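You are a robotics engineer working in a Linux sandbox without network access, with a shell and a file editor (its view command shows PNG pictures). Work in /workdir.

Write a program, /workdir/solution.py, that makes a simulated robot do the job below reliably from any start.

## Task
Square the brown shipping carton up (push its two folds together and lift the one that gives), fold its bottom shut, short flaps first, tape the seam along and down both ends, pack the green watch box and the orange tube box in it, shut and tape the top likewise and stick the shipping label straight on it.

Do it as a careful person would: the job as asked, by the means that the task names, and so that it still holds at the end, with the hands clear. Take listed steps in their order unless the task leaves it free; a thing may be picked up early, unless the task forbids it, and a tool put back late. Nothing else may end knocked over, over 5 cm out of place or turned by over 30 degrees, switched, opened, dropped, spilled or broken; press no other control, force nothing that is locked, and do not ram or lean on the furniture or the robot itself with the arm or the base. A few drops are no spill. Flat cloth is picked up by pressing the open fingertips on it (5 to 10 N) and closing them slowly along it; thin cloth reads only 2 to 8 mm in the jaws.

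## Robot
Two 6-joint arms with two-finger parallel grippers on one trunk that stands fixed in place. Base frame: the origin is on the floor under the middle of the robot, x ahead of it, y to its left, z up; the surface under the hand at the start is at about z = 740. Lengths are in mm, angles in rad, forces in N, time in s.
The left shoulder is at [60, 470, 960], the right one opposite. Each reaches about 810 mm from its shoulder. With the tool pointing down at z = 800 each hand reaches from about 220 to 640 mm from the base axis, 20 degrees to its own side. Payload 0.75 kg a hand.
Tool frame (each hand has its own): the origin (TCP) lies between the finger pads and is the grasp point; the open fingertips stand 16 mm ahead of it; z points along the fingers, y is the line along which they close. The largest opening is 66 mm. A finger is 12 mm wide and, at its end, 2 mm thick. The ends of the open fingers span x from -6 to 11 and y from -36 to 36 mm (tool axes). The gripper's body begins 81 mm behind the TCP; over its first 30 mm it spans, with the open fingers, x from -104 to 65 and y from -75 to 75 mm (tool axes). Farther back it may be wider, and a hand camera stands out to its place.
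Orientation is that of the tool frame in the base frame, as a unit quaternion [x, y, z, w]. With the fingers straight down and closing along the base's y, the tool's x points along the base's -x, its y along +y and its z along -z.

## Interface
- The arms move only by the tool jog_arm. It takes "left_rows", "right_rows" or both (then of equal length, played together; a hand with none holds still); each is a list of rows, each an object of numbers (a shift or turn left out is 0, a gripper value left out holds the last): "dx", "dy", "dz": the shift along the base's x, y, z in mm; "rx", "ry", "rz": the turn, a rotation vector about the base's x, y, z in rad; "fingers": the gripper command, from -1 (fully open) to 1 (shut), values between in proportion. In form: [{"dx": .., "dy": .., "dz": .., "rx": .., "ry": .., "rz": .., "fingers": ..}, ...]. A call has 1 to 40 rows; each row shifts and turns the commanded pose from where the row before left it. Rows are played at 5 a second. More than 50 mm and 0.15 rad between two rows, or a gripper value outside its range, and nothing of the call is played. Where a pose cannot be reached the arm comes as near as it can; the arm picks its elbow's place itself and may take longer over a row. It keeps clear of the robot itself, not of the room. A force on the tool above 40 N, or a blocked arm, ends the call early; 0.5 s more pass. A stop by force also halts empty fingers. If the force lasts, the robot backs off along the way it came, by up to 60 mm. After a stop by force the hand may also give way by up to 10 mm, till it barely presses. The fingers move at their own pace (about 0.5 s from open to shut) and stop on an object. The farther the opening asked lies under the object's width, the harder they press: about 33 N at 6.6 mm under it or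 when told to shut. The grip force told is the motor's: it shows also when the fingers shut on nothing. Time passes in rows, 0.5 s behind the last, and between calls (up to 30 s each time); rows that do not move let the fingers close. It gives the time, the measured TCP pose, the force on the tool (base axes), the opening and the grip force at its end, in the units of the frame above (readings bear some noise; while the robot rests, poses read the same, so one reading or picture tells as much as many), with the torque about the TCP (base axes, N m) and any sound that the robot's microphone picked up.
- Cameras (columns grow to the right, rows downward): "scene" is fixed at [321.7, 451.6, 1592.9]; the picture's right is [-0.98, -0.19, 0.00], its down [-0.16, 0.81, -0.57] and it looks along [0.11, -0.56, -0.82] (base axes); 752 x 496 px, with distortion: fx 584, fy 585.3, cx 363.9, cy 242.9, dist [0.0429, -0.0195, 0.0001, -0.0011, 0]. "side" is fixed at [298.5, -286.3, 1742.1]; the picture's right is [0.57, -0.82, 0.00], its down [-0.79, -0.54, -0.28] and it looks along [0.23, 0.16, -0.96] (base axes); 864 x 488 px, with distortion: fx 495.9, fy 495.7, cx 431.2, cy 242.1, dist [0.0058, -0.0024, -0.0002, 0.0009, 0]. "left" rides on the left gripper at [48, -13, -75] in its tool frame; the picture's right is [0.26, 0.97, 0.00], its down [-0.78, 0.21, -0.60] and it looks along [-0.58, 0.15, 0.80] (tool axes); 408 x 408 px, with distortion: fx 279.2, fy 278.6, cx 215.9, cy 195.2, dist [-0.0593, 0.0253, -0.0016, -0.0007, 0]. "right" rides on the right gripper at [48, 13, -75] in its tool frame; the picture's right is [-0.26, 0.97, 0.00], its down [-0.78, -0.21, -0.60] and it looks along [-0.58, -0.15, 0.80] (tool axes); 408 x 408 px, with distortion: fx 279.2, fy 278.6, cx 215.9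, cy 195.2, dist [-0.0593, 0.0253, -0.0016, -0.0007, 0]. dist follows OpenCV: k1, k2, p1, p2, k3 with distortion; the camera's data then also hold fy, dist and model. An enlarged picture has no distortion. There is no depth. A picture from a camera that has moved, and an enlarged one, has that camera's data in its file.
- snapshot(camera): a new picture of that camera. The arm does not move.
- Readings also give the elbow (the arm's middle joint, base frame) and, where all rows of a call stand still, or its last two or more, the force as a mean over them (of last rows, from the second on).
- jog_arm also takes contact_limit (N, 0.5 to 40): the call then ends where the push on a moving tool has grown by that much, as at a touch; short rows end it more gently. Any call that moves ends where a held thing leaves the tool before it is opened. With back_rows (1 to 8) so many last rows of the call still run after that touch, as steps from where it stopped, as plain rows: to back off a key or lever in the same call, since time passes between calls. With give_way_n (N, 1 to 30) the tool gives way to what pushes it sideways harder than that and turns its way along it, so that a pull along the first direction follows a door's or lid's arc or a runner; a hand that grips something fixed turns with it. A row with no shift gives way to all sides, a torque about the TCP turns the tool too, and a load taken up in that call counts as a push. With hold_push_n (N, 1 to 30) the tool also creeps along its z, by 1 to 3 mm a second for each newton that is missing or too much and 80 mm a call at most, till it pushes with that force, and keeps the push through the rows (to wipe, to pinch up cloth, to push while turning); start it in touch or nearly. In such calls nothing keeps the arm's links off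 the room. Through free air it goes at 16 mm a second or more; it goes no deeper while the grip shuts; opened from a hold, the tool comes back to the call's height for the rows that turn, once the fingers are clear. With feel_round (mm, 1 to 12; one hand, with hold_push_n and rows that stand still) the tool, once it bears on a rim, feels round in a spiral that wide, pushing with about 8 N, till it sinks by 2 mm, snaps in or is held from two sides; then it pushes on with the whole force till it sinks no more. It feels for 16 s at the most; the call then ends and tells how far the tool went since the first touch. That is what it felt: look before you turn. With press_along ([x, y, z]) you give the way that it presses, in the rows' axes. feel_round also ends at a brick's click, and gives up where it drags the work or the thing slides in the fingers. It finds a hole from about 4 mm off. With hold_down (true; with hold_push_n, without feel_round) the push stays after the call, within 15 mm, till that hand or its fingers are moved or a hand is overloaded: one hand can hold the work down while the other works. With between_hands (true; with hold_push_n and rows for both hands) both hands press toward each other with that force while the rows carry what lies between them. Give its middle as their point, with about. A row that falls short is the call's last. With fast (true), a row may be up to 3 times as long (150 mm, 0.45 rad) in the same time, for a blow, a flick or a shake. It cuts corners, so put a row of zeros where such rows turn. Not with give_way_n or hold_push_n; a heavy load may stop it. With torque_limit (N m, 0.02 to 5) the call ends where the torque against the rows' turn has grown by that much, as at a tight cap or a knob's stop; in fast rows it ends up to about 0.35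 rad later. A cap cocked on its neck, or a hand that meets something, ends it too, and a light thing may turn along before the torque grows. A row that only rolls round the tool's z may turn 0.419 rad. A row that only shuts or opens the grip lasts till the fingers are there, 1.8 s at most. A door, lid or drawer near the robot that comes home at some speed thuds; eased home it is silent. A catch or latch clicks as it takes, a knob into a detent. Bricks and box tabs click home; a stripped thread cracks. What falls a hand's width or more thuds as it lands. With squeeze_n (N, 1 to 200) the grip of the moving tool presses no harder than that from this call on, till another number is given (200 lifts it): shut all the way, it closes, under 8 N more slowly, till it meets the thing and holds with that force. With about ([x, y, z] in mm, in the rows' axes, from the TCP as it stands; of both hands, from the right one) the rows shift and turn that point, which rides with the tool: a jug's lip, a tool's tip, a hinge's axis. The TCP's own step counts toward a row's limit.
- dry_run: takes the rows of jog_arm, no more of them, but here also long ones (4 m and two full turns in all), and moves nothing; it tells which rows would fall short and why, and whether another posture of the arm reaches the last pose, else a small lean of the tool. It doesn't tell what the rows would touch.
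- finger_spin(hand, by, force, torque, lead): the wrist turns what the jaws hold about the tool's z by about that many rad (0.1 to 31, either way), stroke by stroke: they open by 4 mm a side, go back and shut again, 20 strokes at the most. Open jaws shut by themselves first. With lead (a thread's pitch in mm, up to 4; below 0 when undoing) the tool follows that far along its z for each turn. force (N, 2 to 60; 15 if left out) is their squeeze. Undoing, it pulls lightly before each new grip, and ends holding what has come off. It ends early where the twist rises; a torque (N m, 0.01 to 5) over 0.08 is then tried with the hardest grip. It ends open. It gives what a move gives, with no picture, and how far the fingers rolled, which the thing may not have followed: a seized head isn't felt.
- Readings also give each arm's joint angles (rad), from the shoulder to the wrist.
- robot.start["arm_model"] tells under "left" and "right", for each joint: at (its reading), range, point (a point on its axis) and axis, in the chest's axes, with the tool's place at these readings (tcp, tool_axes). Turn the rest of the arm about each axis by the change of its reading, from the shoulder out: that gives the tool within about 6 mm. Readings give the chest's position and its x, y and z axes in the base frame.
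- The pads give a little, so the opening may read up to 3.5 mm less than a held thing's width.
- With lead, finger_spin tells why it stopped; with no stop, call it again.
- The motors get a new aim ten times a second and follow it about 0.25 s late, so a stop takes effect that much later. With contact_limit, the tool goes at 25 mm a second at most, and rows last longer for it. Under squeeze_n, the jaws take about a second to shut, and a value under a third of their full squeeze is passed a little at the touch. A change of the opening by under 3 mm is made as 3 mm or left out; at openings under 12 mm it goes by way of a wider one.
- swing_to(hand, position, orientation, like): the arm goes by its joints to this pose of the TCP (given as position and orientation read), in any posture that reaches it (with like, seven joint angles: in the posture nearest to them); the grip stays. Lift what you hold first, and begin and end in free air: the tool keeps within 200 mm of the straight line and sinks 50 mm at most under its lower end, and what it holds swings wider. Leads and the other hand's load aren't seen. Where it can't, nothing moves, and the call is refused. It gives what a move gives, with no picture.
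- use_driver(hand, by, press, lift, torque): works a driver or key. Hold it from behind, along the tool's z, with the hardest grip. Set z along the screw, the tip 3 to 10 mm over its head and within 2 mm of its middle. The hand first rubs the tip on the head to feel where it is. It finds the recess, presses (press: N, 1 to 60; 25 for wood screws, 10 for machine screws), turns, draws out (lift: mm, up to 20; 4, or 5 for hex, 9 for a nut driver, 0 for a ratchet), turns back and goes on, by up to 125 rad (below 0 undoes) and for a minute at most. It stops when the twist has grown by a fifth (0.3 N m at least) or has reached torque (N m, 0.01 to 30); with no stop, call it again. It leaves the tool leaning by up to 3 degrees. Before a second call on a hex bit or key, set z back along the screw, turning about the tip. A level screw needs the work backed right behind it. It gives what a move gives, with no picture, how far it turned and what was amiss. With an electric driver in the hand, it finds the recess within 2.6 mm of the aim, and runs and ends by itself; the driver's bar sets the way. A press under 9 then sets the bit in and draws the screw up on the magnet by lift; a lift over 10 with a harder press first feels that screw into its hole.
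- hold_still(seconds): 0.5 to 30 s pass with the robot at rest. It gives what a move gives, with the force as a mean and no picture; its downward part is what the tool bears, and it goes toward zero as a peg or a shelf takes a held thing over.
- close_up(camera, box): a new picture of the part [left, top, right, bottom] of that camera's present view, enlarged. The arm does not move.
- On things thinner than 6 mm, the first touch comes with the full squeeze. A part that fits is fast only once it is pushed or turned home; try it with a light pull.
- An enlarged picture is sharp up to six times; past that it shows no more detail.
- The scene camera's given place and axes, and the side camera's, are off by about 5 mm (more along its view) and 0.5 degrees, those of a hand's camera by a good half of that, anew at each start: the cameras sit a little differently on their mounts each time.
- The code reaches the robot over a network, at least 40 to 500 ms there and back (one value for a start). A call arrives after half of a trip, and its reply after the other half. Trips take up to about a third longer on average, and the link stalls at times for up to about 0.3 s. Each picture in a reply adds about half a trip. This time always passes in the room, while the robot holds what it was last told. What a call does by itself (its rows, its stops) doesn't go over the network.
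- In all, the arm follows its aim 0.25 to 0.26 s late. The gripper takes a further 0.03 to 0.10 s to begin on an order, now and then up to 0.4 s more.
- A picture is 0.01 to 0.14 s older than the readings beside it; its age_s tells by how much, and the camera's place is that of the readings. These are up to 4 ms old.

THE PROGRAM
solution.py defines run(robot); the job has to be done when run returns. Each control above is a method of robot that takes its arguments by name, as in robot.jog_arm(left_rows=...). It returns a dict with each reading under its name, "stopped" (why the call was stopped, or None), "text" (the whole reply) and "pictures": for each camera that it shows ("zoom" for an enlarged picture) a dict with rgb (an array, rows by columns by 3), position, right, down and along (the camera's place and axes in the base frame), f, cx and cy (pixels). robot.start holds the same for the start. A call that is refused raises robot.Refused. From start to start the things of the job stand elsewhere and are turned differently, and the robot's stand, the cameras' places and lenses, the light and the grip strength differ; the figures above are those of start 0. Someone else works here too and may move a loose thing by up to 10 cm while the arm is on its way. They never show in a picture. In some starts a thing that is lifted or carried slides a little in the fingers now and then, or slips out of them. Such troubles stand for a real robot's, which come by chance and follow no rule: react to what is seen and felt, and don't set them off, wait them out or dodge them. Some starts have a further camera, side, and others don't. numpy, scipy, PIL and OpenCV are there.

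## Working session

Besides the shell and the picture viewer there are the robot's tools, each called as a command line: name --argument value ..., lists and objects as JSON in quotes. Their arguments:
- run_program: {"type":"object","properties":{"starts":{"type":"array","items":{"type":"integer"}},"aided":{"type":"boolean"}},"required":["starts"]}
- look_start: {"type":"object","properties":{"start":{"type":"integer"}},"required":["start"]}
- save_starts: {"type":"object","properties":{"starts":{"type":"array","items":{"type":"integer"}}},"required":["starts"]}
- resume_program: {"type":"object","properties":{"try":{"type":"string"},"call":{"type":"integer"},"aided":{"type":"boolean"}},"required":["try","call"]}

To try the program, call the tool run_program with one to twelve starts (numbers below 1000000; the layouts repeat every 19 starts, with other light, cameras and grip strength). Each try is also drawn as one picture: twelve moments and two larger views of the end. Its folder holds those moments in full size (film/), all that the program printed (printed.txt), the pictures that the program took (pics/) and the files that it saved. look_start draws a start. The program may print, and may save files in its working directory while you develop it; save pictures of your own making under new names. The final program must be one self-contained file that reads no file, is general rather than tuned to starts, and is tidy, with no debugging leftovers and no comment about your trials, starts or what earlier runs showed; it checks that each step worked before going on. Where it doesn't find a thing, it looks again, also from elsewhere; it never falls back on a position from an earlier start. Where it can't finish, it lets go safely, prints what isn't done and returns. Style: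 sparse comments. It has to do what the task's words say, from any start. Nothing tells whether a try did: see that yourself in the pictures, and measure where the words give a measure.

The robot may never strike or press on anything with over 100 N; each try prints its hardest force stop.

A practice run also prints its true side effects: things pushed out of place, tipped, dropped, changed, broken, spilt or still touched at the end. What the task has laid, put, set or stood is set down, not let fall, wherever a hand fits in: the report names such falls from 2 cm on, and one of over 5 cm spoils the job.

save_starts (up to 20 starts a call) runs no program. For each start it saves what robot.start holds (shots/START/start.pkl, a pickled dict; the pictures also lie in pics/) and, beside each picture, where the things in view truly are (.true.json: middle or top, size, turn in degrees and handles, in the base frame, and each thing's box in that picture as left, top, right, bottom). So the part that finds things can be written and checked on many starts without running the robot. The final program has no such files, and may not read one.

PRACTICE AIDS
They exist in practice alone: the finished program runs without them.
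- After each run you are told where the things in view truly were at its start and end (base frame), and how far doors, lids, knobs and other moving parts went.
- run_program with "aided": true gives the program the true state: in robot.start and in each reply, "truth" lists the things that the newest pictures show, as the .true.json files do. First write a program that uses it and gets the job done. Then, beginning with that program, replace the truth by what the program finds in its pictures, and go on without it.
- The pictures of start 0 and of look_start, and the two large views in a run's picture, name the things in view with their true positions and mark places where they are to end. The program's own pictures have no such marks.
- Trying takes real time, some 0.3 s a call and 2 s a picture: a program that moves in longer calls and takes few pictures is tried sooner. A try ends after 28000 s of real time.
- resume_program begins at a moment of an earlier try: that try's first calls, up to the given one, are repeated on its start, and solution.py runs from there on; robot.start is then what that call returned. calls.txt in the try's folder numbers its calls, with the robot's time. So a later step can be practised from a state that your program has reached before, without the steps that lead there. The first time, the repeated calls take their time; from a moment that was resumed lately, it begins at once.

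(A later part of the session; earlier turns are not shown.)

```bash
cd /workdir && cat src/60_square.py src/65_shut.py dev/xlib.py dev/xjob.py dev/exp.py dev/mk.sh dev/sim.py dev/lg
```

```text
PINCH_AT, PINCH_DEPTH = 205.0, 40.0


class Squaring(Hands):
    def raise_flap(self):
        """The left hand holds the flat carton down while the right levers the upper long flap up."""
        rig, left, right, pose = self.rig, self.left, self.right, self.flat
        ex, ey = rot_z(pose[2])[:, :2].T
        left.tip, right.tip = vec(6, 0, 16), vec(0, -33, 16)

        def W(*P):
            return on_table(pose, vec(*P))

        def hold(pitch, turn):
            return [with_point(left.tip, W(85, -20, z), fork(rot_z(turn) @ ex, pitch)) for z in (60, 10)]

        def lever(pitch):
            return [with_point(right.tip, W(228, y, z), chisel(ey, pitch)) for y, z in ((-138, 60), (-138, 4.5), (-50, 75))]

        _, held, q = self.choose(left, hold, [(p, t) for t in (0.2, 0.4, 0) for p in (46, 52)], self.around(left, ('flat', 'arm')), opening=66, skip=FINGERS)
        self.travel(left, q, OPEN)
        _, way, q = self.choose(right, lever, [(48,), (52,)], self.around(right, ('flat', 'table')), opening=66, skip=FINGERS)
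        self.travel(right, q, OPEN)
        R = way[0][1]
        rig.move({left: [(held[1][0] + 10 * Z, None)], right: [way[1]]})
        rig.settle(left, right)
        rig.move({left: [held[1]], right: [with_point(right.tip, W(228, -137, 4.5), R)]}, loads={left: -22 * Z})
        rig.move({right: [with_point(right.tip, W(228, -123, 4.5), R)]}, step=5)
        for a in (6, 14, 24, 36, 48, 60, 72, 84, 90):
            c, s = math.cos(rad(a)), math.sin(rad(a))
            edge, n = W(228, -53 - FLAP * c, 8.7 + FLAP * s), ey * s + Z * c
            push = min(9, max(right.more(n) @ n, min(1, a / 22) * 6)) * n
            steady = left.more([X, Y], 10) - (push - right.load) * (0.5, 0.5, 0)
            rig.move({right: [with_point(right.tip, edge + R[:, 2] * (8 + a / 12), R)], left: [(None, None)]}, loads={right: push, left: steady}, step=6)
        rig.move({right: [with_point(right.tip, W(228, y, z), R) for y, z in ((-90, 58), (-130, 75))], left: [(None, None)]},
                 loads={right: 0 * Z, left: -15 * Z}, step=12)
        rig.move({left: [(left.pose[0] + 4 * Z, None), held[0], (held[0][0] + 70 * Z - 70 * ex, None)]}, loads={left: 0 * Z})

    def pinch_flap(self):
        rig, right = self.rig, self.right
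        pose, angle = self.see_raised_flap()
        R = chisel(rot_z(pose[2])[:, 1], max(42, angle))
        right.tip = np.zeros(3)
        c, s = math.cos(rad(angle)), math.sin(rad(angle))
        before, at = (on_table(pose, vec(PINCH_AT, -53 - r * c, 10.5 + r * s)) for r in (105, PINCH_DEPTH))
        rig.go(right, before, R, grip=-0.2)
        rig.settle(right)
        rig.go(right, at, step=10)
        rig.go(right, grip=SHUT, rest=4)
        if right.opening < 1:
            raise Trouble('the flap was missed')
        self.spring = angle

    def pinched(self, pose, angle, skew):
        """The carton as it hangs from its right long flap, bent outward by angle."""
        model = Carton(np.zeros(3), np.eye(3), skew, (0, 0, 0, -angle))
        p, R = self.pinch_pose(model, angle)
        turn = pose[1] @ R.T
        return model.but(p=pose[0] - turn @ p, R=turn)

    def pinch_pose(self, carton, angle):
        P, normal = carton.on_flap(RIGHT, -angle, PINCH_DEPTH, SHORT + LONG / 2 - PINCH_AT, CARD / 2)
        return P, frame(carton.on_flap(RIGHT, -angle, 0, 0, 0)[0] - carton.on_flap(RIGHT, -angle, 1, 0, 0)[0], normal)

    def open_walls(self):
        """The carton hangs from its flap; the left hand pushes the short wall round and past square."""
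        rig, left, right = self.rig, self.left, self.right
        self.things.pop('flat', None)
        aloft = vec(370, -110, 1040), chisel(X, self.spring)
        rig.move({right: [(right.goal[0] + 70 * Z, None), aloft]}, step=20)
        rig.settle(right)
        hanging = self.pinched(right.pose, self.spring - 14, 0)
        ex, ey, ez = hanging.R.T
        fold = hanging.at(LONG / 2, -SHORT / 2, -18)
        self.carton = self.pinched(right.pose, self.spring - 14, 60)
        left.tip = TIP
        bend = 155

        def at(angle, off=0.0, turn=0.0, flip=1):
            c, s = math.cos(rad(angle)), math.sin(rad(angle))
            normal = s * ex - c * ey
            return with_point(TIP, fold + 85 * (c * ex + s * ey) + (7 + off) * normal, fork(rot_z(turn) @ -Y, 58 - 0.44 * angle, flip)), normal

        def push(turn, flip):
            return [at(20, 50, turn, flip)[0]] + [at(a, 0, turn, flip)[0] for a in (20, 55, 90, 125, bend)]

        option, _, q = self.choose(left, push, [(t, f) for f in (1, -1) for t in (0, 0.25, -0.2)], self.around(left, ('carton',)), opening=0)
        self.travel(left, q, SHUT)
        angles = np.linspace(20, bend, 10)
        rig.move({left: [at(a, 0, *option)[0] for a in angles]}, loads={left: [-at(a)[1] * (1 + a / 50) for a in angles]}, step=12, rest=2)
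        self.note('bent')
        rig.move({left: [at(a, 0, *option)[0] for a in (130, 105, 80)] + [at(75, 60, *option)[0]]}, loads={left: 0 * Z}, step=15)
        self.note('released')
        self.carton = self.pinched(right.pose, self.spring - 14, 0)
        self.park(left)

    def stand_up(self):
        rig, right = self.rig, self.right
        x, y, yaw = self.place
        self.carton = None
        standing = Carton(vec(x, y, TABLE + FLAP + HEIGHT), rot_z(yaw), 0, (0, 0, 0, -self.spring))
        p, R = self.pinch_pose(standing, self.spring + 16)
        rig.move({right: [(p + 90 * Z, R)]}, step=25, turn=0.12)
        rig.settle(right)
        self.note('upright')
        rig.move({right: [(p + 15 * Z, R), (p, R), self.pinch_pose(standing, self.spring)]}, step=10, turn=0.05)
        self.note('down')
        rig.go(right, grip=-0.2, rest=3)
        rig.shift(right, -75 * right.goal[1][:, 2], step=20)
        self.carton = standing


class Shutting(Hands):
    def fold_short_flaps(self):
        """Each hand folds one; then the right hand's two fingers hold both."""
        rig, left, right, box = self.rig, self.left, self.right, self.carton
        left.tip, right.tip = TIP, TIP
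        long_flaps = box.panels()[[5, 7]]

        def arc(side, last):
            return np.linspace(box.upper[side], last, 7)

        def near(heading, pitch, flip, y):
            R = chisel(box.heading(heading), pitch, flip)
            return [with_point(TIP, box.on_flap(NEAR, a, 50, -y, CARD + off)[0], R)
                    for a, off in [(box.upper[NEAR], 25)] + [(a, 1) for a in arc(NEAR, 102)]]

        def far(lean, flip, y):
            R = frame(pointing(box.R[:, 1], 90 - lean), flip * box.R[:, 0])
            tip = vec(0, 34 * flip, 16)
            points = [box.on_flap(FAR, box.upper[FAR], r, y, CARD + 12)[0] for r in (100, 58)]
            points += [box.on_flap(FAR, a, 58, y, CARD + 1)[0] for a in arc(FAR, 90)] + [box.at(34, y, -2)]
            return [with_point(tip, P, R) for P in points]

        option, folding, q = self.choose(right, far, [(l, f, y) for l in (12, 20, 4, 28) for y in (-30, -22) for f in (1, -1)],
                                         self.around(right, ('carton', 'arm'), [long_flaps]), opening=66)
        right.tip = vec(0, 34 * option[1], 16)
        holder = placed(hand_solids('right', 66), *folding[-1])
        _, pressing, ql = self.choose(left, near, [(h, p, f, y) for p in (45, 52) for y in (15, 5) for h in (-15, 0, -30) for f in (1, -1)],
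                                      self.around(left, ('carton', 'arm'), [long_flaps, holder]), opening=0)
        self.travel(right, q, OPEN)
        self.travel(left, ql, SHUT)
        rig.move({right: [folding[1]]}, step=15)
        rig.settle(left, right)
        self.note('ready')
        loads = {arm: [-box.on_flap(side, a, 0)[1] * 2.5 * min(1, a / 60) for a in arc(side, 90)] for arm, side in ((left, NEAR), (right, FAR))}
        rig.move({left: pressing[1:], right: folding[2:-1]}, loads=loads, step=8)
        self.note('folded')
        rig.move({right: folding[-1:]}, step=5, rest=1)
        box.upper[[FAR, NEAR]] = 90
        self.note('slid')
        rig.move({left: [(left.goal[0] + 25 * Z - 50 * left.goal[1][:, 2], None)], right: [(None, None)]}, loads={left: 0 * Z, right: -5 * Z}, step=12)
        self.note('held')

    def fold_long_flaps(self):
        rig, left, right, box = self.rig, self.left, self.right, self.carton

        def arc(side):
            return np.linspace(box.upper[side], 90, 8)

        def first(x, heading, pitch, flip):
            R = chisel(box.heading(heading), pitch, flip)
            points = [box.on_flap(LEFT, box.upper[LEFT], 50, -x, CARD + 25)[0]] + [box.on_flap(LEFT, a, 50, -x, CARD + 1)[0] for a in arc(LEFT)]
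            return [with_point(TIP, P, R) for P in points]

        _, way, q = self.choose(left, first, [(x, h, p, f) for p in (40, 48) for x in (-60, -75) for h in (-75, -60, -90) for f in (1, -1)],
                                self.around(left, ('carton',)), opening=0)
        self.travel(left, q)
        rig.settle(left)
        rig.move({left: way[1:]}, loads={left: [-box.on_flap(LEFT, a, 0)[1] * (1 + max(0, a) / 15) for a in arc(LEFT)]}, step=8)
        rig.move({left: [(None, None)]}, loads={left: -12 * Z}, rest=2)
        box.upper[LEFT] = 90
        self.note('left flap')
        rig.move({right: [(right.goal[0] + 30 * Z, None), (right.goal[0] - 110 * right.goal[1][:, 2], None)]}, loads={right: 0 * Z}, step=15)
        self.note('right off')

        def second(x, heading, pitch, flip):
            R = frame(pointing(box.heading(heading), pitch), flip * box.R[:, 1])
            tip = vec(0, -24 * flip, 16)
            points = [box.on_flap(RIGHT, box.upper[RIGHT], r, x, CARD + 14)[0] for r in (100, 52)]
            return [with_point(tip, P, R) for P in points + [box.on_flap(RIGHT, a, 52, x, CARD + 1)[0] for a in arc(RIGHT)]]

        option, way, q = self.choose(right, second, [(x, h, p, f) for x in (50, 70) for h, p in ((0, 90), (180, 80), (0, 78), (0, 66)) for f in (1, -1)],
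                                     self.around(right, ('carton',)), opening=46)
        right.tip = vec(0, -24 * option[3], 16)
        self.travel(right, q, -0.4)
        rig.move({right: way[1:2]}, step=15)
        rig.move({right: way[2:]}, loads={right: [-box.on_flap(RIGHT, a, 0)[1] * (2 + max(0, a) / 25) for a in arc(RIGHT)]}, step=8)
        rig.move({right: [(None, None)]}, loads={right: -11 * Z}, rest=2)
        box.upper[RIGHT] = 90
        self.note('right flap')
        rig.move({left: [(left.goal[0] + 20 * Z, None)]}, loads={left: 0 * Z}, step=8)

    def hold_seam(self):
        rig, left, right, box = self.rig, self.left, self.right, self.carton

        def palm(heading, flip):
            R = chisel(box.heading(heading), 35, flip)
            return [with_point(TIP, box.at(-72, -16, CARD + 2 + up), R) for up in (20, 0)]

        _, way, q = self.choose(left, palm, [(h, f) for h in (-80, -65, -90) for f in (1, -1)], self.around(left, ('carton',)), opening=0)
        self.travel(left, q)
        rig.settle(left)
        rig.move({left: way[1:]}, step=6)
        rig.move({left: [(None, None)]}, loads={left: -14 * Z}, rest=2)
        rig.move({right: [(right.goal[0] + 20 * Z, None), (right.goal[0] + 80 * Z, None)]}, loads={right: 0 * Z}, step=12)
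        self.note('seam held')


import pickle, time, zlib
np.set_printoptions(precision=1, suppress=True, linewidth=200)
_log = []


def print(*a):
    _log.append(' '.join(str(x) for x in a))
    open('log.txt', 'w').write('\n'.join(_log) + '\n')


TR = {}
_heard = Rig.heard


def heard(self, r):
    for t in (r.get('truth') or []):
        TR[t['name'].replace('brown shipping ', '')] = t
    if 'left_position' in r:
        self.last = r
        self.calls = getattr(self, 'calls', 0) + 1
        extra = [l for l in r['text'].split('\n') if not l.startswith(('left_', 'right_', 'chest', 'time_s', 'left joints', 'right joints', 'truth'))]
        if any(extra) and self.calls > 1:
            print('  NOTE', ' / '.join(extra)[:260])
    return _heard(self, r)


Rig.heard = heard


def show(rig, arm, tag=''):
    p, R = arm.pose
    print(tag, arm.name[0], 't=%.0f' % rig.last['time_s'], p, 'lag', arm.goal[0] - p, 'a%.1f' % np.degrees(norm(unrot(R @ arm.goal[1].T))), 'F', arm.force, 'op', arm.opening)


def state(tag=''):
    s = ' '.join('%s=%.0f' % (''.join(w[0] for w in n.split()[1:]), t['now']) for n, t in sorted(TR.items()) if 'now' in t)
    c = TR.get('carton', {})
    print(tag, '|', c.get('centre'), c.get('yaw'), c.get('tilt'), s)


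def true_flat():
    c = TR['carton']; a = rad(c['yaw'])
    return vec(c['centre'][0] - 105 * math.cos(a), c['centre'][1] - 105 * math.sin(a), a)


DOWN = frame(-Z, Y)
PARK = {'left': vec(330, 430, 1050), 'right': vec(330, -560, 1080)}


def park(rig, *arms):
    rig.sweep({a: [a.solve(PARK[a.name], DOWN, vec(0, 0, 1.5, 0, 1.5, 0))[0]] for a in arms})


def xcalibrate(rig):
    pose = true_flat(); rng = np.random.default_rng(1); sights = []
    park(rig, rig.left, rig.right)
    for n in list(rig.fixed):
        cam = rig.look(n); m = match_flat(cam, free_view(rig, cam), pose, 9)
        print(n, m and len(m[0]))
        if m: sights.append((n, cam, m))
    for arm in (rig.left, rig.right):
        views = choose_views(arm, on_table(pose, vec(180, 0, 0)), 6, rng)
        home = arm.goal_q
        while views:
            q = views.pop(int(np.argmin([abs(v - arm.goal_q).sum() for v in views])))
            rig.sweep({arm: [q] if way_clear(arm, arm.goal_q, q) else [home, q]})
            cam = rig.look(arm.name); m = match_flat(cam, free_view(rig, cam), pose, 48)
            show(rig, arm, m and len(m[0]))
            if m: sights.append((arm.name, cam, m))
        park(rig, arm)
    pose, mis = adjust(rig, pose, sights, 0.1)
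    print(pose, np.round(mis, 2).tolist())
    for a in (rig.left, rig.right):
        print(np.degrees(a.err[:6]), a.err[6:9], np.degrees(a.err[9:11]), a.err[11:14], np.degrees(a.err[14:]))
    print(rig.fixed_err)
    for a in (rig.left, rig.right): a.goal_q = a.goal_q
    pickle.dump(dict(err={h: a.err for h, a in rig.arms.items()}, mount={h: a.mount for h, a in rig.arms.items()}, fixed_err=rig.fixed_err, fixed={n: dict(c.__dict__, rgb=None, shape=c.rgb.shape) for n, c in rig.fixed.items()}), open('calib.pkl', 'wb'))
    return pose


def xrig(robot, calib=None):
    rig = Rig(robot); rig.heard(robot.start)
    if calib:
        d = pickle.loads(calib)
        for h, a in rig.arms.items():
            a.err, a.mount = d['err'][h], d['mount'][h]
        rig.fixed_err = d['fixed_err']
        for n, c in d['fixed'].items():
            cam = Camera.__new__(Camera); cam.__dict__.update(c); cam.rgb = np.zeros(c['shape'], np.uint8); rig.fixed[n] = cam
    return rig


JL = []


def jlog(rig, arm):
    """commanded-minus-read joint angles against the joint torques that the wrench reading implies"""
    qa = arm.joints(*arm.aim, arm.q)[0]
    R0 = arm.chain(arm.q)[1]
    Jw = np.array([unrot(arm.chain(arm.q + 1e-4 * e)[1] @ R0.T) for e in np.eye(6)]).T / 1e-4
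    tau = arm.force @ arm.jacobian(arm.q, np.zeros(3)) / 1000 + np.array(rig.last[arm.name + '_torque']) @ Jw
    JL.append((arm.name, qa - arm.q - arm.sag(arm.q), tau, arm.q))
    pickle.dump(JL, open('jl.pkl', 'wb'))


def ang(n):
    return TR['carton ' + n]['now']


def tip_pose(P, R, t):
    return np.asarray(P, float) - R @ t, R


QNEAR = vec(0.6, 0.4, 1.3, 0, 1.2, 0)


def angs():
    return ' '.join('%s=%.0f' % (''.join(w[0] for w in n.split()[1:]), t['now']) for n, t in sorted(TR.items()) if 'now' in t and (abs(t['now']) > 0.5 and 'back wall' not in n))


def begin(rig, ways, grips=None):
    qs = {}
    for arm, way in ways.items():
        q, room = arm.posture(way)
        print('posture', arm.name, q, 'room %.2f' % room)
        qs[arm] = [q]
    why = rig.sweep(qs, grips)
    for arm in ways:
        if abs(arm.q - qs[arm][0]).max() > 0.15: print('  POSTURE OFF', arm.name, arm.q, why)


class Counting:
    def __init__(self, robot, n=0):
        self.robot, self.n, self.start, self.Refused = robot, n, robot.start, robot.Refused

    def __getattr__(self, name):
        f = getattr(self.robot, name)
        def call(**k):
            self.n += 1
            return f(**k)
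        return call


def tblock(t, grow=0):
    return block(vec(*t['centre']), rot_z(rad(t['yaw'])), vec(*t['size']) + grow)


class Truthful:
    def note(self, tag=''):
        c = self.true_carton(False)
        loc = (lambda a: (a.point - c.p) @ c.R) if c else (lambda a: a.point)
        print('%-10s t=%.0f' % (tag, self.rig.last['time_s']), 'L', loc(self.left), self.left.force, 'R', loc(self.right), self.right.force, 'op %.1f' % self.right.opening,
              *((c.p, 'yaw %.0f tilt %.0f skew %.0f' % (np.degrees(np.arctan2(c.R[1, 0], c.R[0, 0])), np.degrees(np.arccos(c.R[2, 2])), c.skew), np.round(c.upper).astype(int), np.round(c.lower).astype(int)) if c else (angs(),)))
        if tag in getattr(self, 'shots', ()):
            self.rig.look('scene')

    def chosen(self, arm, way_for, best):
        print('  choose', arm.name, way_for.__name__, 'room %.1f' % best[0], best[1], best[3])

    def true_carton(self, look=True):
        if look:
            for n in self.rig.fixed: self.rig.look(n)
        if SIM: return self.carton
        t = lambda n, k: vec(*TR['carton ' + n][k])
        try:
            f, b = vec(*TR['carton']['centre']), t('back wall', 'centre')
            down = unit(t('left wall', 'axis')); ex = unit(t('left wall', 'pivot') - t('back wall', 'pivot'))
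        except KeyError:
            return None
        a = lambda n: TR.get('carton ' + n + ' flap', {}).get('now', np.nan)
        bottom, top = ([a(w + ' ' + e) for w in ('left', 'front', 'right', 'back')] for e in ('bottom', 'top'))
        if abs(down[2]) < 0.7: return None
        R = frame(down, np.cross(down, ex)); skew = 90 - ang('left wall')
        if down[2] < 0:
            R = R * (-1, 1, -1); skew = -skew
            bottom, top = [[v[2], v[1], v[0], v[3]] for v in (top, bottom)]
        return Carton((f + b) / 2 + 53 * R[:, 2], R, skew, bottom, top)

    def see_things(self):
        for n in self.rig.fixed: self.rig.look(n)
        TR.setdefault('red tape gun', dict(centre=[495, -510, 769], yaw=10, size=[307, 125, 58]))
        self.things = {'table': solids(corners((285, 1100), (-900, 900), (300, TABLE))), 'leaflet': solids(corners((760, 960), (-370, 30), (740, 1010))),
                       'feeder': block(vec(630, 140, 777), np.eye(3), (122, 122, 78)), 'board': tblock(TR['order board']),
                       'green': tblock(TR['green watch box']), 'orange': tblock(TR['orange tube box'])}
        self.see_gun()
        self.flat = true_flat()
        self.place = 405, -85, 0.0

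    def see_gun(self):
        g = TR['red tape gun']; self.gun = vec(*g['centre']), rot_z(rad(g['yaw']))
        self.things['gun'] = placed(GUN, *self.gun)
        return self.gun

    def see_raised_flap(self):
        self.rig.look('scene')
        return true_flat(), (44 if SIM else -ang('back bottom flap'))

    def see_carton(self):
        c = self.true_carton()
        c.upper = np.where(np.isnan(c.upper), self.carton.upper, c.upper); c.lower = np.where(np.isnan(c.lower), self.carton.lower, c.lower)
        self.carton = c.but(R=rot_z(math.atan2(c.R[1, 0], c.R[0, 0])))
        self.note('seen')

    def drag0(self):
        rig, Rr = self.rig, self.right
        W = lambda *p: on_table(self.flat, vec(*p)); Rr.tip = TIP
        RD = fork(rot_z(self.flat[2])[:, 1], 90); pd = lambda *p: with_point(TIP, W(*p), RD)
        self.travel(Rr, Rr.solve(*pd(170, 0, 120), QNEAR)[0], OPEN)
        rig.move({Rr: [pd(170, 0, 20)]}); rig.settle(Rr)
        rig.move({Rr: [pd(170, 0, 12)]}, loads={Rr: -8 * Z})
        rig.move({Rr: [pd(160, 42, 12)]}, step=8)
        p, R = Rr.pose; rig.move({Rr: [(p + 5 * Z, R)]}, loads={Rr: 0 * Z}, step=2); rig.move({Rr: [pd(200, 0, 150)]})
        self.flat = true_flat() + (vec(36, 8, 0) if SIM else 0)


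SIM = False


def xrun(robot, cls, stages, state=None, calib=None):
    """Runs the stages, with a checkpoint after each."""
    robot = Counting(robot)
    job = cls(robot); rig = job.rig
    rig.heard(robot.start)
    done = []
    if calib:
        d = pickle.loads(calib)
        for h, a in rig.arms.items():
            a.err, a.mount = d['err'][h], d['mount'][h]
        rig.fixed_err = d['fixed_err']
    if state:
        d = pickle.loads(zlib.decompress(state))
        robot.n, done = d['n'], d['done']
        for k, v in d['TR'].items(): TR.setdefault(k, v)
        for h, a in rig.arms.items():
            a.__dict__.update(d['arms'][h]); a.read(robot.start) if not SIM else None
        rig.fixed_err = d['fixed_err']; rig.fixed = {}
        for n, c in d['fixed'].items():
            cam = Camera.__new__(Camera); cam.__dict__.update(c); cam.rgb = np.zeros(c['shape'], np.uint8); rig.fixed[n] = cam
        for k, v in d['job'].items():
            setattr(job, k, Carton(**v[1]) if isinstance(v, tuple) and len(v) == 2 and isinstance(v[0], str) and v[0] == 'Carton' else v)
        if SIM:
            for a in rig.arms.values(): robot.robot.sync(a)
    for i, name in enumerate(stages):
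        if i < len(done): continue
        print('==', i, name, 't=%.0f' % rig.last['time_s'], 'calls', robot.n)
        try:
            eval('job.' + name + ('' if name.endswith(')') else '()'))
        except Trouble as e:
            print('TROUBLE', e); job.note('trouble')
            if SIM: raise
            return job
        done.append(name)
        plain = {k: ('Carton', v.__dict__) if isinstance(v, Carton) else v for k, v in job.__dict__.items() if k not in ('rig', 'left', 'right', 'shots')}
        d = dict(n=robot.n, done=done, TR=TR, arms={h: a.__dict__ for h, a in rig.arms.items()}, fixed_err=rig.fixed_err, job=plain,
                 fixed={n: dict(c.__dict__, rgb=None, shape=c.rgb.shape) for n, c in rig.fixed.items()})
        open('ck%02d.pkl' % i, 'wb').write(zlib.compress(pickle.dumps(d)))
    return job
class Job(Truthful, Squaring, Shutting):
    shots = ('bent', 'released', 'upright', 'folded', 'held', 'left flap', 'right flap', 'seam held')


def run(robot):
    xrun(robot, Job, ['see_things', 'drag0', 'raise_flap', 'pinch_flap', 'open_walls', 'stand_up', 'see_carton', 'fold_short_flaps', 'fold_long_flaps', 'hold_seam'], STATE, CALIB)
#!/bin/bash
# mk.sh [start with stored calibration | -] [run stage]   (embeds the checkpoint after that stage)
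cd /workdir; cat src/[0-8]*.py dev/xlib.py dev/xjob.py > solution.py
python3 - "$@" >> solution.py <<'P'
import sys,glob,pickle,zlib
a=sys.argv[1:]
print('CALIB =', repr(open('/workdir/v/calib%s.pkl'%a[0],'rb').read()) if a and a[0]!='-' else None)
if len(a)>2:
    d=sorted(glob.glob('/workdir/runs/%s*'%a[1]))[-1]; b=open(d+'/ck%02d.pkl'%int(a[2]),'rb').read()
    print('STATE =',repr(b)); s=pickle.loads(zlib.decompress(b)); sys.stderr.write('resume %s call %d after %s\n'%(d.split('/')[-1],s['n'],s['done'][-1]))
else: print('STATE = None')
P
cat dev/exp.py >> solution.py; python3 -m py_compile solution.py
# kinematic stub: runs solution.py's run() without physics
import sys,pickle,json,glob,numpy as np
from scipy.spatial.transform import Rotation
src=open('/workdir/solution.py').read(); G={'__name__':'sol'}
import os; os.chdir('/tmp'); exec(compile(src,'solution.py','exec'),G)
s=int(sys.argv[1]) if len(sys.argv)>1 else 0
class Robot:
    class Refused(Exception): pass
    def __init__(self):
        self.start=pickle.load(open('/workdir/shots/%d/start.pkl'%s,'rb')); T={}
        for f in glob.glob('/workdir/shots/%d/pics/*.true.json'%s):
            for t in json.load(open(f))['things']: T[t['name']]=t
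        self.start['truth']=list(T.values()); self.r=dict(self.start); self.r['stopped']=None; self.r['text']=''
    def jog_arm(self,**k):
        rig=G['RIG']
        for h,a in rig.arms.items():
            if h+'_rows' in k:
                q=a.goal_q; p,R=a.chain(q)[:2]
                self.r[h+'_position']=p; self.r[h+'_orientation']=Rotation.from_matrix(R).as_quat(); self.r[h+'_joint angles']=np.insert(q,2,0)
                n=len(k[h+'_rows'])
                f=k[h+'_rows'][-1].get('fingers')
                if f is not None: self.r[h+'_opening']=max(2.2,33*(1-f))
        self.r['time_s']+=0.2*n+0.7
        return dict(self.r)
    def sync(self,a):
        h=a.name; q=a.goal_q; p,R=a.chain(q)[:2]
        self.r[h+'_position']=p; self.r[h+'_orientation']=Rotation.from_matrix(R).as_quat(); self.r[h+'_joint angles']=np.insert(q,2,0); self.r[h+'_opening']=a.opening
    def snapshot(self,camera): return dict(pictures=self.start['pictures'],text='')
    def hold_still(self,seconds): return dict(self.r)
    def close_up(self,camera,box): return dict(pictures={'zoom':self.start['pictures'][camera]},text='')
R0=G['Rig'].__init__
def init(self,robot): R0(self,robot); G['RIG']=self
G['Rig'].__init__=init
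G['SIM']=True
try: G['run'](Robot())
finally: print('\n'.join(G['_log']))
#!/bin/bash
d=$(ls -d /workdir/runs/${1}* | tail -1); cat $d/log.txt; tail -12 $d/printed.txt
```

View /workdir/start0/pics/000_scene.png

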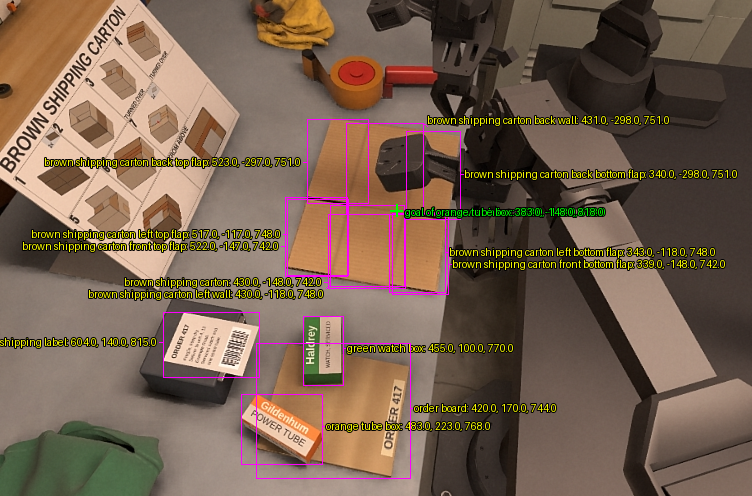

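```bash
cd /workdir && cat src/30_flat.py dev/off2.py dev/mont.py && cat runs/025*/log.txt | tail -40
```

```text
def warmth(cam, blur=0.7):
    rgb = cam.rgb.astype(np.float32)
    return cv2.GaussianBlur(rgb[..., 0] - rgb[..., 2], (0, 0), blur)


def sample(image, uv, order=1):
    return map_coordinates(image, [uv[..., 1], uv[..., 0]], order=order)


def flat_outline():
    """Points on the flat carton's edges and their inward normals. x runs from the low fold to the raised one."""
    edges = [((0, -49), (0, 49), (1, 0)), ((SPAN, -53), (SPAN, 53), (-1, 0))]
    for s in (1, -1):
        edges += [((3, 129 * s), (147, 129 * s), (0, -s)), ((153, 129 * s), (357, 129 * s), (0, -s)),
                  ((3, 56 * s), (3, 125 * s), (1, 0)), ((357, 56 * s), (357, 129 * s), (-1, 0)),
                  ((147, 56 * s), (147, 125 * s), (-1, 0)), ((153, 56 * s), (153, 125 * s), (1, 0))]
    rows = []
    for a, b, n in edges:
        for x, y in np.linspace(a, b, int(math.dist(a, b) / 7) + 2)[1:-1]:
            rows.append([x, y, CARD if x < SHORT and abs(y) > 128 else min(12.2, 7 + x * 5.2 / SHORT), *n, 0])
    return np.array(rows)[:, :3], np.array(rows)[:, 3:]


def on_table(pose, P):
    return vec(pose[0], pose[1], TABLE) + P @ rot_z(pose[2]).T


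def find_steps(cam, image, free, P, inward, along, reach, least=12):
    """Where the picture steps up across each model edge point: pixels, normals, and which were found."""
    u = cam.project(P)
    t = cam.project(P + along) - u
    t /= np.linalg.norm(t, axis=1, keepdims=True) + 1e-9
    n = np.c_[-t[:, 1], t[:, 0]]
    n *= np.sign(((cam.project(P + inward) - u) * n).sum(1))[:, None]
    s = np.arange(-reach - 1, reach + 1.1, 0.5)
    line = u[:, None] + s[:, None] * n[:, None]
    f = sum(sample(image, line + k * t[:, None]) for k in (-1, 0, 1)) / 3
    ok = sample(free, line, 0) > 0
    g = (f[:, 4:] - f[:, :-4]) * (ok[:, 4:] & ok[:, :-4])
    i, r = np.clip(g.argmax(1), 1, g.shape[1] - 2), np.arange(len(u))
    a, b, c = g[r, i - 1], g[r, i], g[r, i + 1]
    d = s[2:-2][i] + 0.5 * np.clip(0.5 * (a - c) / np.minimum(a - 2 * b + c, -1e-6), -1, 1)
    return u + d[:, None] * n, n, (b > least) & (a > 0) & (c > 0) & ok[:, len(s) // 2]


def free_view(rig, cam, margin=5):
    own = [arm for arm in rig.arms.values() if norm(arm.pose[0] - cam.pos) < 120]
    free = ~paint(cam, np.concatenate([arm_solids(arm)[:FINGERS if arm in own else None] for arm in rig.arms.values()]), margin)
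    free[:2] = free[-2:] = free[:, :2] = free[:, -2:] = False
    return free.astype(np.uint8)


def match_flat(cam, free, pose, wide):
    """Fits the flat carton's outline in one picture, up to wide pixels from where it is expected."""
    E, N = flat_outline()
    P, N = on_table(pose, E), N @ rot_z(pose[2]).T
    image, soft = warmth(cam), warmth(cam, 1.5)
    u, inner, outer = cam.project(P), cam.project(P + 3 * N), cam.project(P - 3 * N)
    middle = cam.K[:2, 2]
    shifts = corners(*[np.arange(-wide, wide + 1, 3)] * 2, (0,))[:, None, :2]
    best = -1, None
    for a in np.radians(np.arange(-8, 9, 2)) * min(1, wide / 30):
        def turned(uv):
            return (uv - middle) @ rot_z(a)[:2, :2].T + middle + shifts
        A, B = turned(inner), turned(outer)
        score = (np.clip(sample(soft, A, 0) - sample(soft, B, 0), -10, 30) * sample(free, A, 0) * sample(free, B, 0)).sum(1)
        if score.max() > best[0]:
            best = score.max(), turned(u)[score.argmax()]

    def moved(x):
        return cam.at(cam.pos + x[:3], rot(x[3:] / 300) @ cam.R)

    if best[1] is None or cam.inside(u).sum() < 30:
        return None
    seen = cam.inside(u)
    x = least_squares(lambda x: np.r_[(moved(x).project(P[seen]) - best[1][seen]).ravel(), 2 * x[:3]], np.zeros(6)).x
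    for reach in (8, 6, 4, 3, 2):
        q, n, good = find_steps(moved(x), image, free, P, N, np.cross(N, Z), reach)
        if good.sum() < 40:
            return None
        x = least_squares(lambda x: np.r_[((moved(x).project(P[good]) - q[good]) * n[good]).sum(1), 0.02 * x],
                          x, loss='cauchy', f_scale=0.6).x
    good &= abs(((moved(x).project(P) - q) * n).sum(1)) < 1.2
    if good.sum() < max(40, 0.55 * (sample(free, moved(x).project(P), 0) > 0).sum()):
        return None
    return E[good], q[good], n[good]


def hand_clear(arm, q, floor=TABLE + 125, far=650):
    p, R = arm.place(q)
    P = p + hand_solids(arm.name, 66)[:, :8].reshape(-1, 3) @ R.T
    return P[:, 2].min() > floor and P[:, 0].min() > 175 and (P[:, 0] - 0.5 * (P[:, 2] - floor)).max() < far


def way_clear(arm, q0, q1, **limits):
    return all(hand_clear(arm, q0 + (q1 - q0) * t, **limits) for t in np.linspace(0, 1, 14)[1:])


ERR_SPREAD = np.r_[[rad(3.5)] * 6, [5.0] * 3, [rad(0.4)] * 2, [2.0] * 3, [rad(0.3)] * 3]


def choose_views(arm, target, count, rng):
    """Postures whose camera looks at target and which together tell most about the arm's errors."""
    views = []
    for _ in range(4000):
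        along = rot_z(rng.uniform(-math.pi, math.pi)) @ rot_y(rng.uniform(0, 0.85)) @ -Z
        C = frame(along, rng.normal(size=3))
        R = C @ arm.mount[1].T
        p = target - rng.uniform(290, 380) * (along - 0.12 * C[:, 1]) - R @ arm.mount[0]
        q, room = arm.solve(p, R, vec(0.8, 0.3, 1.2, 0, 1.2, 0))
        if room > 0.02 and q[4] > 0.4 and abs(q[3]) < 1.5 and hand_clear(arm, q, TABLE + 145, 630):
            p0, R0 = arm.camera(q)
            moves = [arm.camera(q, arm.err + 0.01 * d) for d in np.diag(ERR_SPREAD)]
            J = np.array([np.r_[p1 - p0, 300 * unrot(R1 @ R0.T)] for p1, R1 in moves]).T / 0.01
            views.append((q, J.T @ J))
            if len(views) > 120:
                break
    chosen, known = [], np.eye(17)
    while views and len(chosen) < count:
        q, gain = views.pop(int(np.argmax([np.linalg.slogdet(known + g)[1] for _, g in views])))
        chosen.append(q)
        known = known + gain
    return chosen


def adjust(rig, pose, sights, pull=0.0):
    """Fits the arms' and cameras' errors and the carton's pose to all edge points; gives the misfit of each picture."""
    names = list(rig.fixed)
    spread = np.r_[ERR_SPREAD, ERR_SPREAD, np.tile([4, 4, 4, rad(0.4), rad(0.4), rad(0.4)], len(names)), 100, 100, 1]
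    if pull:
        spread[-3:] = pull, pull, pull / 100

    def misfits(x):
        x, out = x * spread, []
        for name, cam, (E, q, n) in sights:
            if name in HANDS:
                k = 17 * HANDS.index(name)
                cam = cam.at(*rig.arms[name].camera(cam.q, x[k:k + 17]))
            else:
                k = 34 + 6 * names.index(name)
                cam = rig.corrected(name, cam, x[k:k + 6])
            out.append(((cam.project(on_table(pose + x[-3:], E)) - q) * n).sum(1))
        return out

    x = np.r_[rig.left.err, rig.right.err, np.ravel([rig.fixed_err[n] for n in names]), 0, 0, 0] / spread
    for loss in ('linear', 'soft_l1'):
        x = least_squares(lambda x: np.r_[np.concatenate(misfits(x)), x * 1.0], x, loss=loss, f_scale=1.0, max_nfev=12).x
    out, x = misfits(x), x * spread
    rig.left.err, rig.right.err = x[:17], x[17:34]
    rig.fixed_err = dict(zip(names, x[34:-3].reshape(-1, 6)))
    return pose + x[-3:], [float(np.sqrt(np.mean(e ** 2))) for e in out]
import json,glob,pickle,sys,os
exec(''.join(open(f).read() for f in sorted(glob.glob('/workdir/src/[0-8]*.py'))))
from PIL import Image
np.set_printoptions(precision=1, suppress=True, linewidth=200)
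def rundir(n=None,s=None):
    return sorted(glob.glob('/workdir/runs/'+('' if n is None else '%03d'%n)+'*'+('' if s is None else 'start%d'%s)))[-1]
def loadpic(path):
    d=json.load(open(path[:-4]+'.json')); d['rgb']=np.array(Image.open(path).convert('RGB')); return d
def load(n,k,s=None):
    return Camera(loadpic(sorted(glob.glob(rundir(n,s)+'/pics/%03d_*.png'%k))[0]))
def rect(cam,o,ex,ey,xr,yr,s=3,grid=20,g=0.7):
    xs=np.arange(xr[0],xr[1],1/s); ys=np.arange(yr[1],yr[0],-1/s)
    P=np.asarray(o,float)+xs[None,:,None]*np.asarray(ex,float)+ys[:,None,None]*np.asarray(ey,float)
    uv=cam.project(P).astype(np.float32)
    im=cv2.remap(cam.rgb,uv[...,0],uv[...,1],cv2.INTER_LINEAR)
    im=(255*(im/255.)**g).astype(np.uint8)
    if grid:
        o2=im.copy()
        for x in range(int(np.ceil(xr[0]/grid)*grid),int(xr[1]),grid):
            c=int((x-xr[0])*s); cv2.line(o2,(c,0),(c,im.shape[0]),(0,255,255),1); cv2.putText(im,str(x),(c+1,10),0,0.33,(0,0,255))
        for y in range(int(np.ceil(yr[0]/grid)*grid),int(yr[1]),grid):
            c=int((yr[1]-y)*s); cv2.line(o2,(0,c),(im.shape[1],c),(0,255,255),1); cv2.putText(im,str(y),(1,c-2),0,0.33,(0,0,255))
        im=cv2.addWeighted(im,0.75,o2,0.25,0)
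    return im
def save(im,n='a'): Image.fromarray(im).save('/workdir/v/%s.png'%n)
def tile(ims,cols,W,H=None):
    H=H or int(W*0.66); out=np.zeros((H*((len(ims)+cols-1)//cols),W*cols,3),np.uint8)
    for k,a in enumerate(ims):
        s=min(W/a.shape[1],H/a.shape[0]); a=cv2.resize(a,(int(a.shape[1]*s),int(a.shape[0]*s)),interpolation=cv2.INTER_AREA)
        out[(k//cols)*H:(k//cols)*H+a.shape[0],(k%cols)*W:(k%cols)*W+a.shape[1]]=a
    return out
def outline(im,mask,col=(0,255,255)):
    im=np.ascontiguousarray(im); cv2.drawContours(im,cv2.findContours(mask.astype(np.uint8),cv2.RETR_LIST,cv2.CHAIN_APPROX_NONE)[0],-1,col,1); return im
def start(s): return pickle.load(open('/workdir/shots/%d/start.pkl'%s,'rb'))
def truth(s):
    T={}
    for f in glob.glob('/workdir/shots/%d/pics/*.true.json'%s):
        for t in json.load(open(f))['things']: T[t['name'].replace('brown shipping ','')]=t
    return T
class Stub:
    def __init__(self,s): self.start=start(s)
#!/usr/bin/env python3
import sys,glob,os
from PIL import Image, ImageDraw
# mont.py cols width pattern...
cols=int(sys.argv[1]); W=int(sys.argv[2])
run=sorted(glob.glob('/workdir/runs/*'))[-1]
fs=[]
for p in sys.argv[3:]:
    if p.startswith('@'):
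        run=sorted(glob.glob('/workdir/runs/'+p[1:]+'*'))[-1]; continue
    fs+=sorted(glob.glob(p if p.startswith('/') else run+'/'+(p if '/' in p else 'pics/'+p)+('' if p.endswith(('png','jpg')) else '*.png')))
ims=[]
for f in fs:
    a=Image.open(f).convert('RGB'); h=int(W*0.66) if os.environ.get('SQ') is None else W
    s=min(W/a.size[0],h/a.size[1]); a=a.resize((int(a.size[0]*s),int(a.size[1]*s)),Image.LANCZOS)
    if os.environ.get('G'): a=a.point(lambda v:int(255*(v/255)**float(os.environ['G'])))
    ImageDraw.Draw(a).text((3,3),os.path.basename(f)[:-4],fill=(0,255,255)); ims.append(a)
rows=(len(ims)+cols-1)//cols
im=Image.new('RGB',(W*cols,h*rows))
for k,a in enumerate(ims): im.paste(a,((k%cols)*W,(k//cols)*h))
im.save('/workdir/v/a.png'); print(len(ims),im.size)
     [6.7 0.4 6. ] [ -7.6   7.2 -22. ]
60 L [ 83.6 -15.8  11.2] R [229.7 -82.2  62.7] F [ 2.9  2.1 19.4] [-6.7 -0.6 -3.2] op 65.9 bbf=-54 lw=2 [465.0, -136.0, 742.0] -84.0 0
     [7.3 0.4 4.2] [ -7.7   6.8 -22. ]
72 L [ 83.2 -16.   10.9] R [229.6 -66.2  70.6] F [ 5.6 -1.2 19.1] [-7.7 -1.4  1.6] op 65.9 bbf=-69 lw=2 [465.0, -136.0, 742.0] -84.0 0
     [8.5 0.4 2.8] [ -8.1   6.5 -22. ]
84 L [ 83.4 -16.   10.9] R [228.9 -49.9  73. ] F [ 2.3  2.2 19.1] [-7.7 -2.   2.4] op 65.9 bbf=-84 lw=2 [465.0, -136.0, 742.0] -84.0 0
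     [7.3 0.4 0.8] [ -7.4   6.  -22. ]
90 L [ 83.4 -16.   10.9] R [228.4 -42.8  72.8] F [ 2.7  1.2 20.9] [-6.7 -2.   3.8] op 65.9 bbf=-91 lw=2 [465.0, -136.0, 742.0] -84.0 0
     [6.  0.3 0. ] [ -7.2   6.2 -22. ]
back L [ 85.1 -15.   11.2] R [ 228.3 -127.9   72.5] F [ 1.3  1.3 14.6] [ 2.5  2.  -2.7] op 65.9 bbf=-44 lw=2 [466.0, -137.0, 742.0] -84.0 0
left off L [-60.6 -16.1 148.6] R [ 228.7 -128.6   72.7] F [ 3.6 -3.9 -2.2] [ 2.7  2.4 -2.8] op 65.9 bbf=-44 lw=2 [462.0, -131.0, 742.0] -84.0 0
before L [-58.1 -12.1 148.6] R [ 189.8 -127.    84.3] F [ 1.8 -1.5 -1.2] [ 0.1  1.7 -3.4] op 40.0 bbf=-44 lw=2 [462.0, -131.0, 742.0] -84.0 0
in L [-58.4 -12.4 148.8] R [190.8 -83.2  36.7] F [ 2.5 -3.  -0.9] [-2.6 -2.5  2.3] op 40.0 bbf=-44 lw=2 [462.0, -131.0, 742.0] -84.0 0
shut L [-58.5 -12.5 149.2] R [190.5 -81.5  37.1] F [ 1.7 -1.7 -1.3] [-2.7 -2.4  2.9] op 2.2 bbf=-44 lw=2 [462.0, -131.0, 742.0] -84.0 0
lifted L [-59.1 -11.5 149.7] R [ 97.3 -90.1 289.4] F [ 0.8 -0.8 -0.8] [-0.8 -4.  -3.7] op 2.2 bbf=-30 lw=32 [423.0, -80.0, 901.0] -88.0 17
{'name': 'brown shipping carton left wall', 'centre': [433.0, -33.0, 940.0], 'moves': 'turns', 'axis': [-0.96, -0.01, 0.27], 'pivot': [446.0, -92.0, 983.0], 'now': 32.8, 'shut_open': [90.0, 0.0]}
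{'name': 'brown shipping carton back wall', 'centre': [451.0, -196.0, 996.0], 'moves': 'turns', 'axis': [-0.96, -0.01, 0.27], 'pivot': [454.0, -301.0, 1004.0], 'now': 147.2, 'shut_open': [90.0, 0.0]}
{'name': 'brown shipping carton back bottom flap', 'centre': [373.0, -195.0, 1037.0], 'handles': [[353.0, -228.0, 1062.0]], 'moves': 'turns', 'axis': [0.04, -0.99, 0.1], 'pivot': [399.0, -197.0, 1010.0], 'now': -29.5, 'shut_open': [90.0, 0.0]}
{'name': 'brown shipping carton left bottom flap', 'centre': [349.0, -33.0, 963.0], 'handles': [[325.0, -53.0, 986.0]], 'moves': 'turns', 'axis': [0.18, -0.78, 0.6], 'pivot': [386.0, -33.0, 953.0], 'now': 0.2, 'shut_open': [90.0, 0.0]}
[446. -92. 983.] [ 0.  -1.   0.1] [ 1.   0.  -0.3] [0.3 0.1 1. ]
posture left [ 0.7  0.4  1.3 -2.5 -1.1  0.5] room 0.20
th 0 L [-65.7 -44.2 247.2] R [ 93.  -92.  292.9] F [ 1.3 -1.2  2.5] [-0.7 -0.6 -1.3] op 2.2 bbf=-30 lw=22 [429.0, -60.0, 927.0] -89.0 16
     [445.0, -88.0, 987.0] [450.0, -298.0, 1004.0]
th 10 L [-61.6 -53.6 225.3] R [ 92.9 -91.9 293.1] F [ 0.8 -0.8  1.4] [-0.7 -1.8 -1. ] op 2.2 bbf=-30 lw=22 [429.0, -60.0, 928.0] -89.0 16
     [445.0, -88.0, 987.0] [451.0, -297.0, 1004.0]
th 20 L [-53.2 -63.9 200.9] R [ 92.7 -91.9 293.1] F [0.8 0.7 2.1] [-1.  -2.4 -1.3] op 2.2 bbf=-30 lw=26 [425.0, -65.0, 918.0] -88.0 16
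     [445.0, -87.0, 987.0] [452.0, -296.0, 1006.0]
th 35 L [-36.1 -74.6 176.6] R [ 92.5 -92.1 293. ] F [1.1 0.  2.5] [-0.4 -2.2 -2.1] op 2.6 bbf=-30 lw=40 [417.0, -88.0, 891.0] -87.0 17
     [444.0, -87.0, 985.0] [455.0, -296.0, 1008.0]
th 50 L [-11.9 -83.3 154.9] R [ 92.6 -92.  292.9] F [0.4 2.1 3.5] [ 0.  -1.9 -2.5] op 2.6 bbf=-30 lw=55 [411.0, -120.0, 868.0] -87.0 17
     [444.0, -87.0, 985.0] [455.0, -296.0, 1008.0]
th 70 L [ 25.3 -95.4 132.8] R [ 93.8 -91.2 292.8] F [-2.4  4.7  2.3] [-0.4 -3.  -1.3] op 2.6 bbf=-30 lw=74 [409.0, -168.0, 852.0] -87.0 17
     [445.0, -89.0, 985.0] [455.0, -297.0, 1008.0]
th 90 L [ 68.6 -96.9 132.9] R [ 94.4 -90.5 292.6] F [-3.7  5.3  2.6] [-0.4 -3.3 -1.1] op 2.2 bbf=-30 lw=92 [411.0, -218.0, 852.0] -87.0 17
     [446.0, -89.0, 985.0] [455.0, -298.0, 1008.0]
th 105 L [100.4 -95.1 139.9] R [ 94.8 -90.1 292.6] F [-3.8  6.4  3.3] [ 0.4 -3.7 -0.7] op 2.2 bbf=-31 lw=107 [418.0, -255.0, 863.0] -88.0 16
     [447.0, -90.0, 986.0] [456.0, -299.0, 1009.0]
th 120 L [129.4 -91.8 155.4] R [ 95.2 -89.7 292.9] F [-2.9  7.   2.1] [-0.2 -2.7 -0.8] op 2.2 bbf=-32 lw=122 [425.0, -288.0, 882.0] -88.0 15
     [448.0, -90.0, 988.0] [456.0, -299.0, 1010.0]
released L [-15.5 -77.9 139.7] R [ 93.3 -91.3 293. ] F [ 4.2 -3.1 -2.6] [-0.3 -0.8 -1.1] op 2.2 bbf=-33 lw=75 [418.0, -168.0, 852.0] -89.0 13
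```

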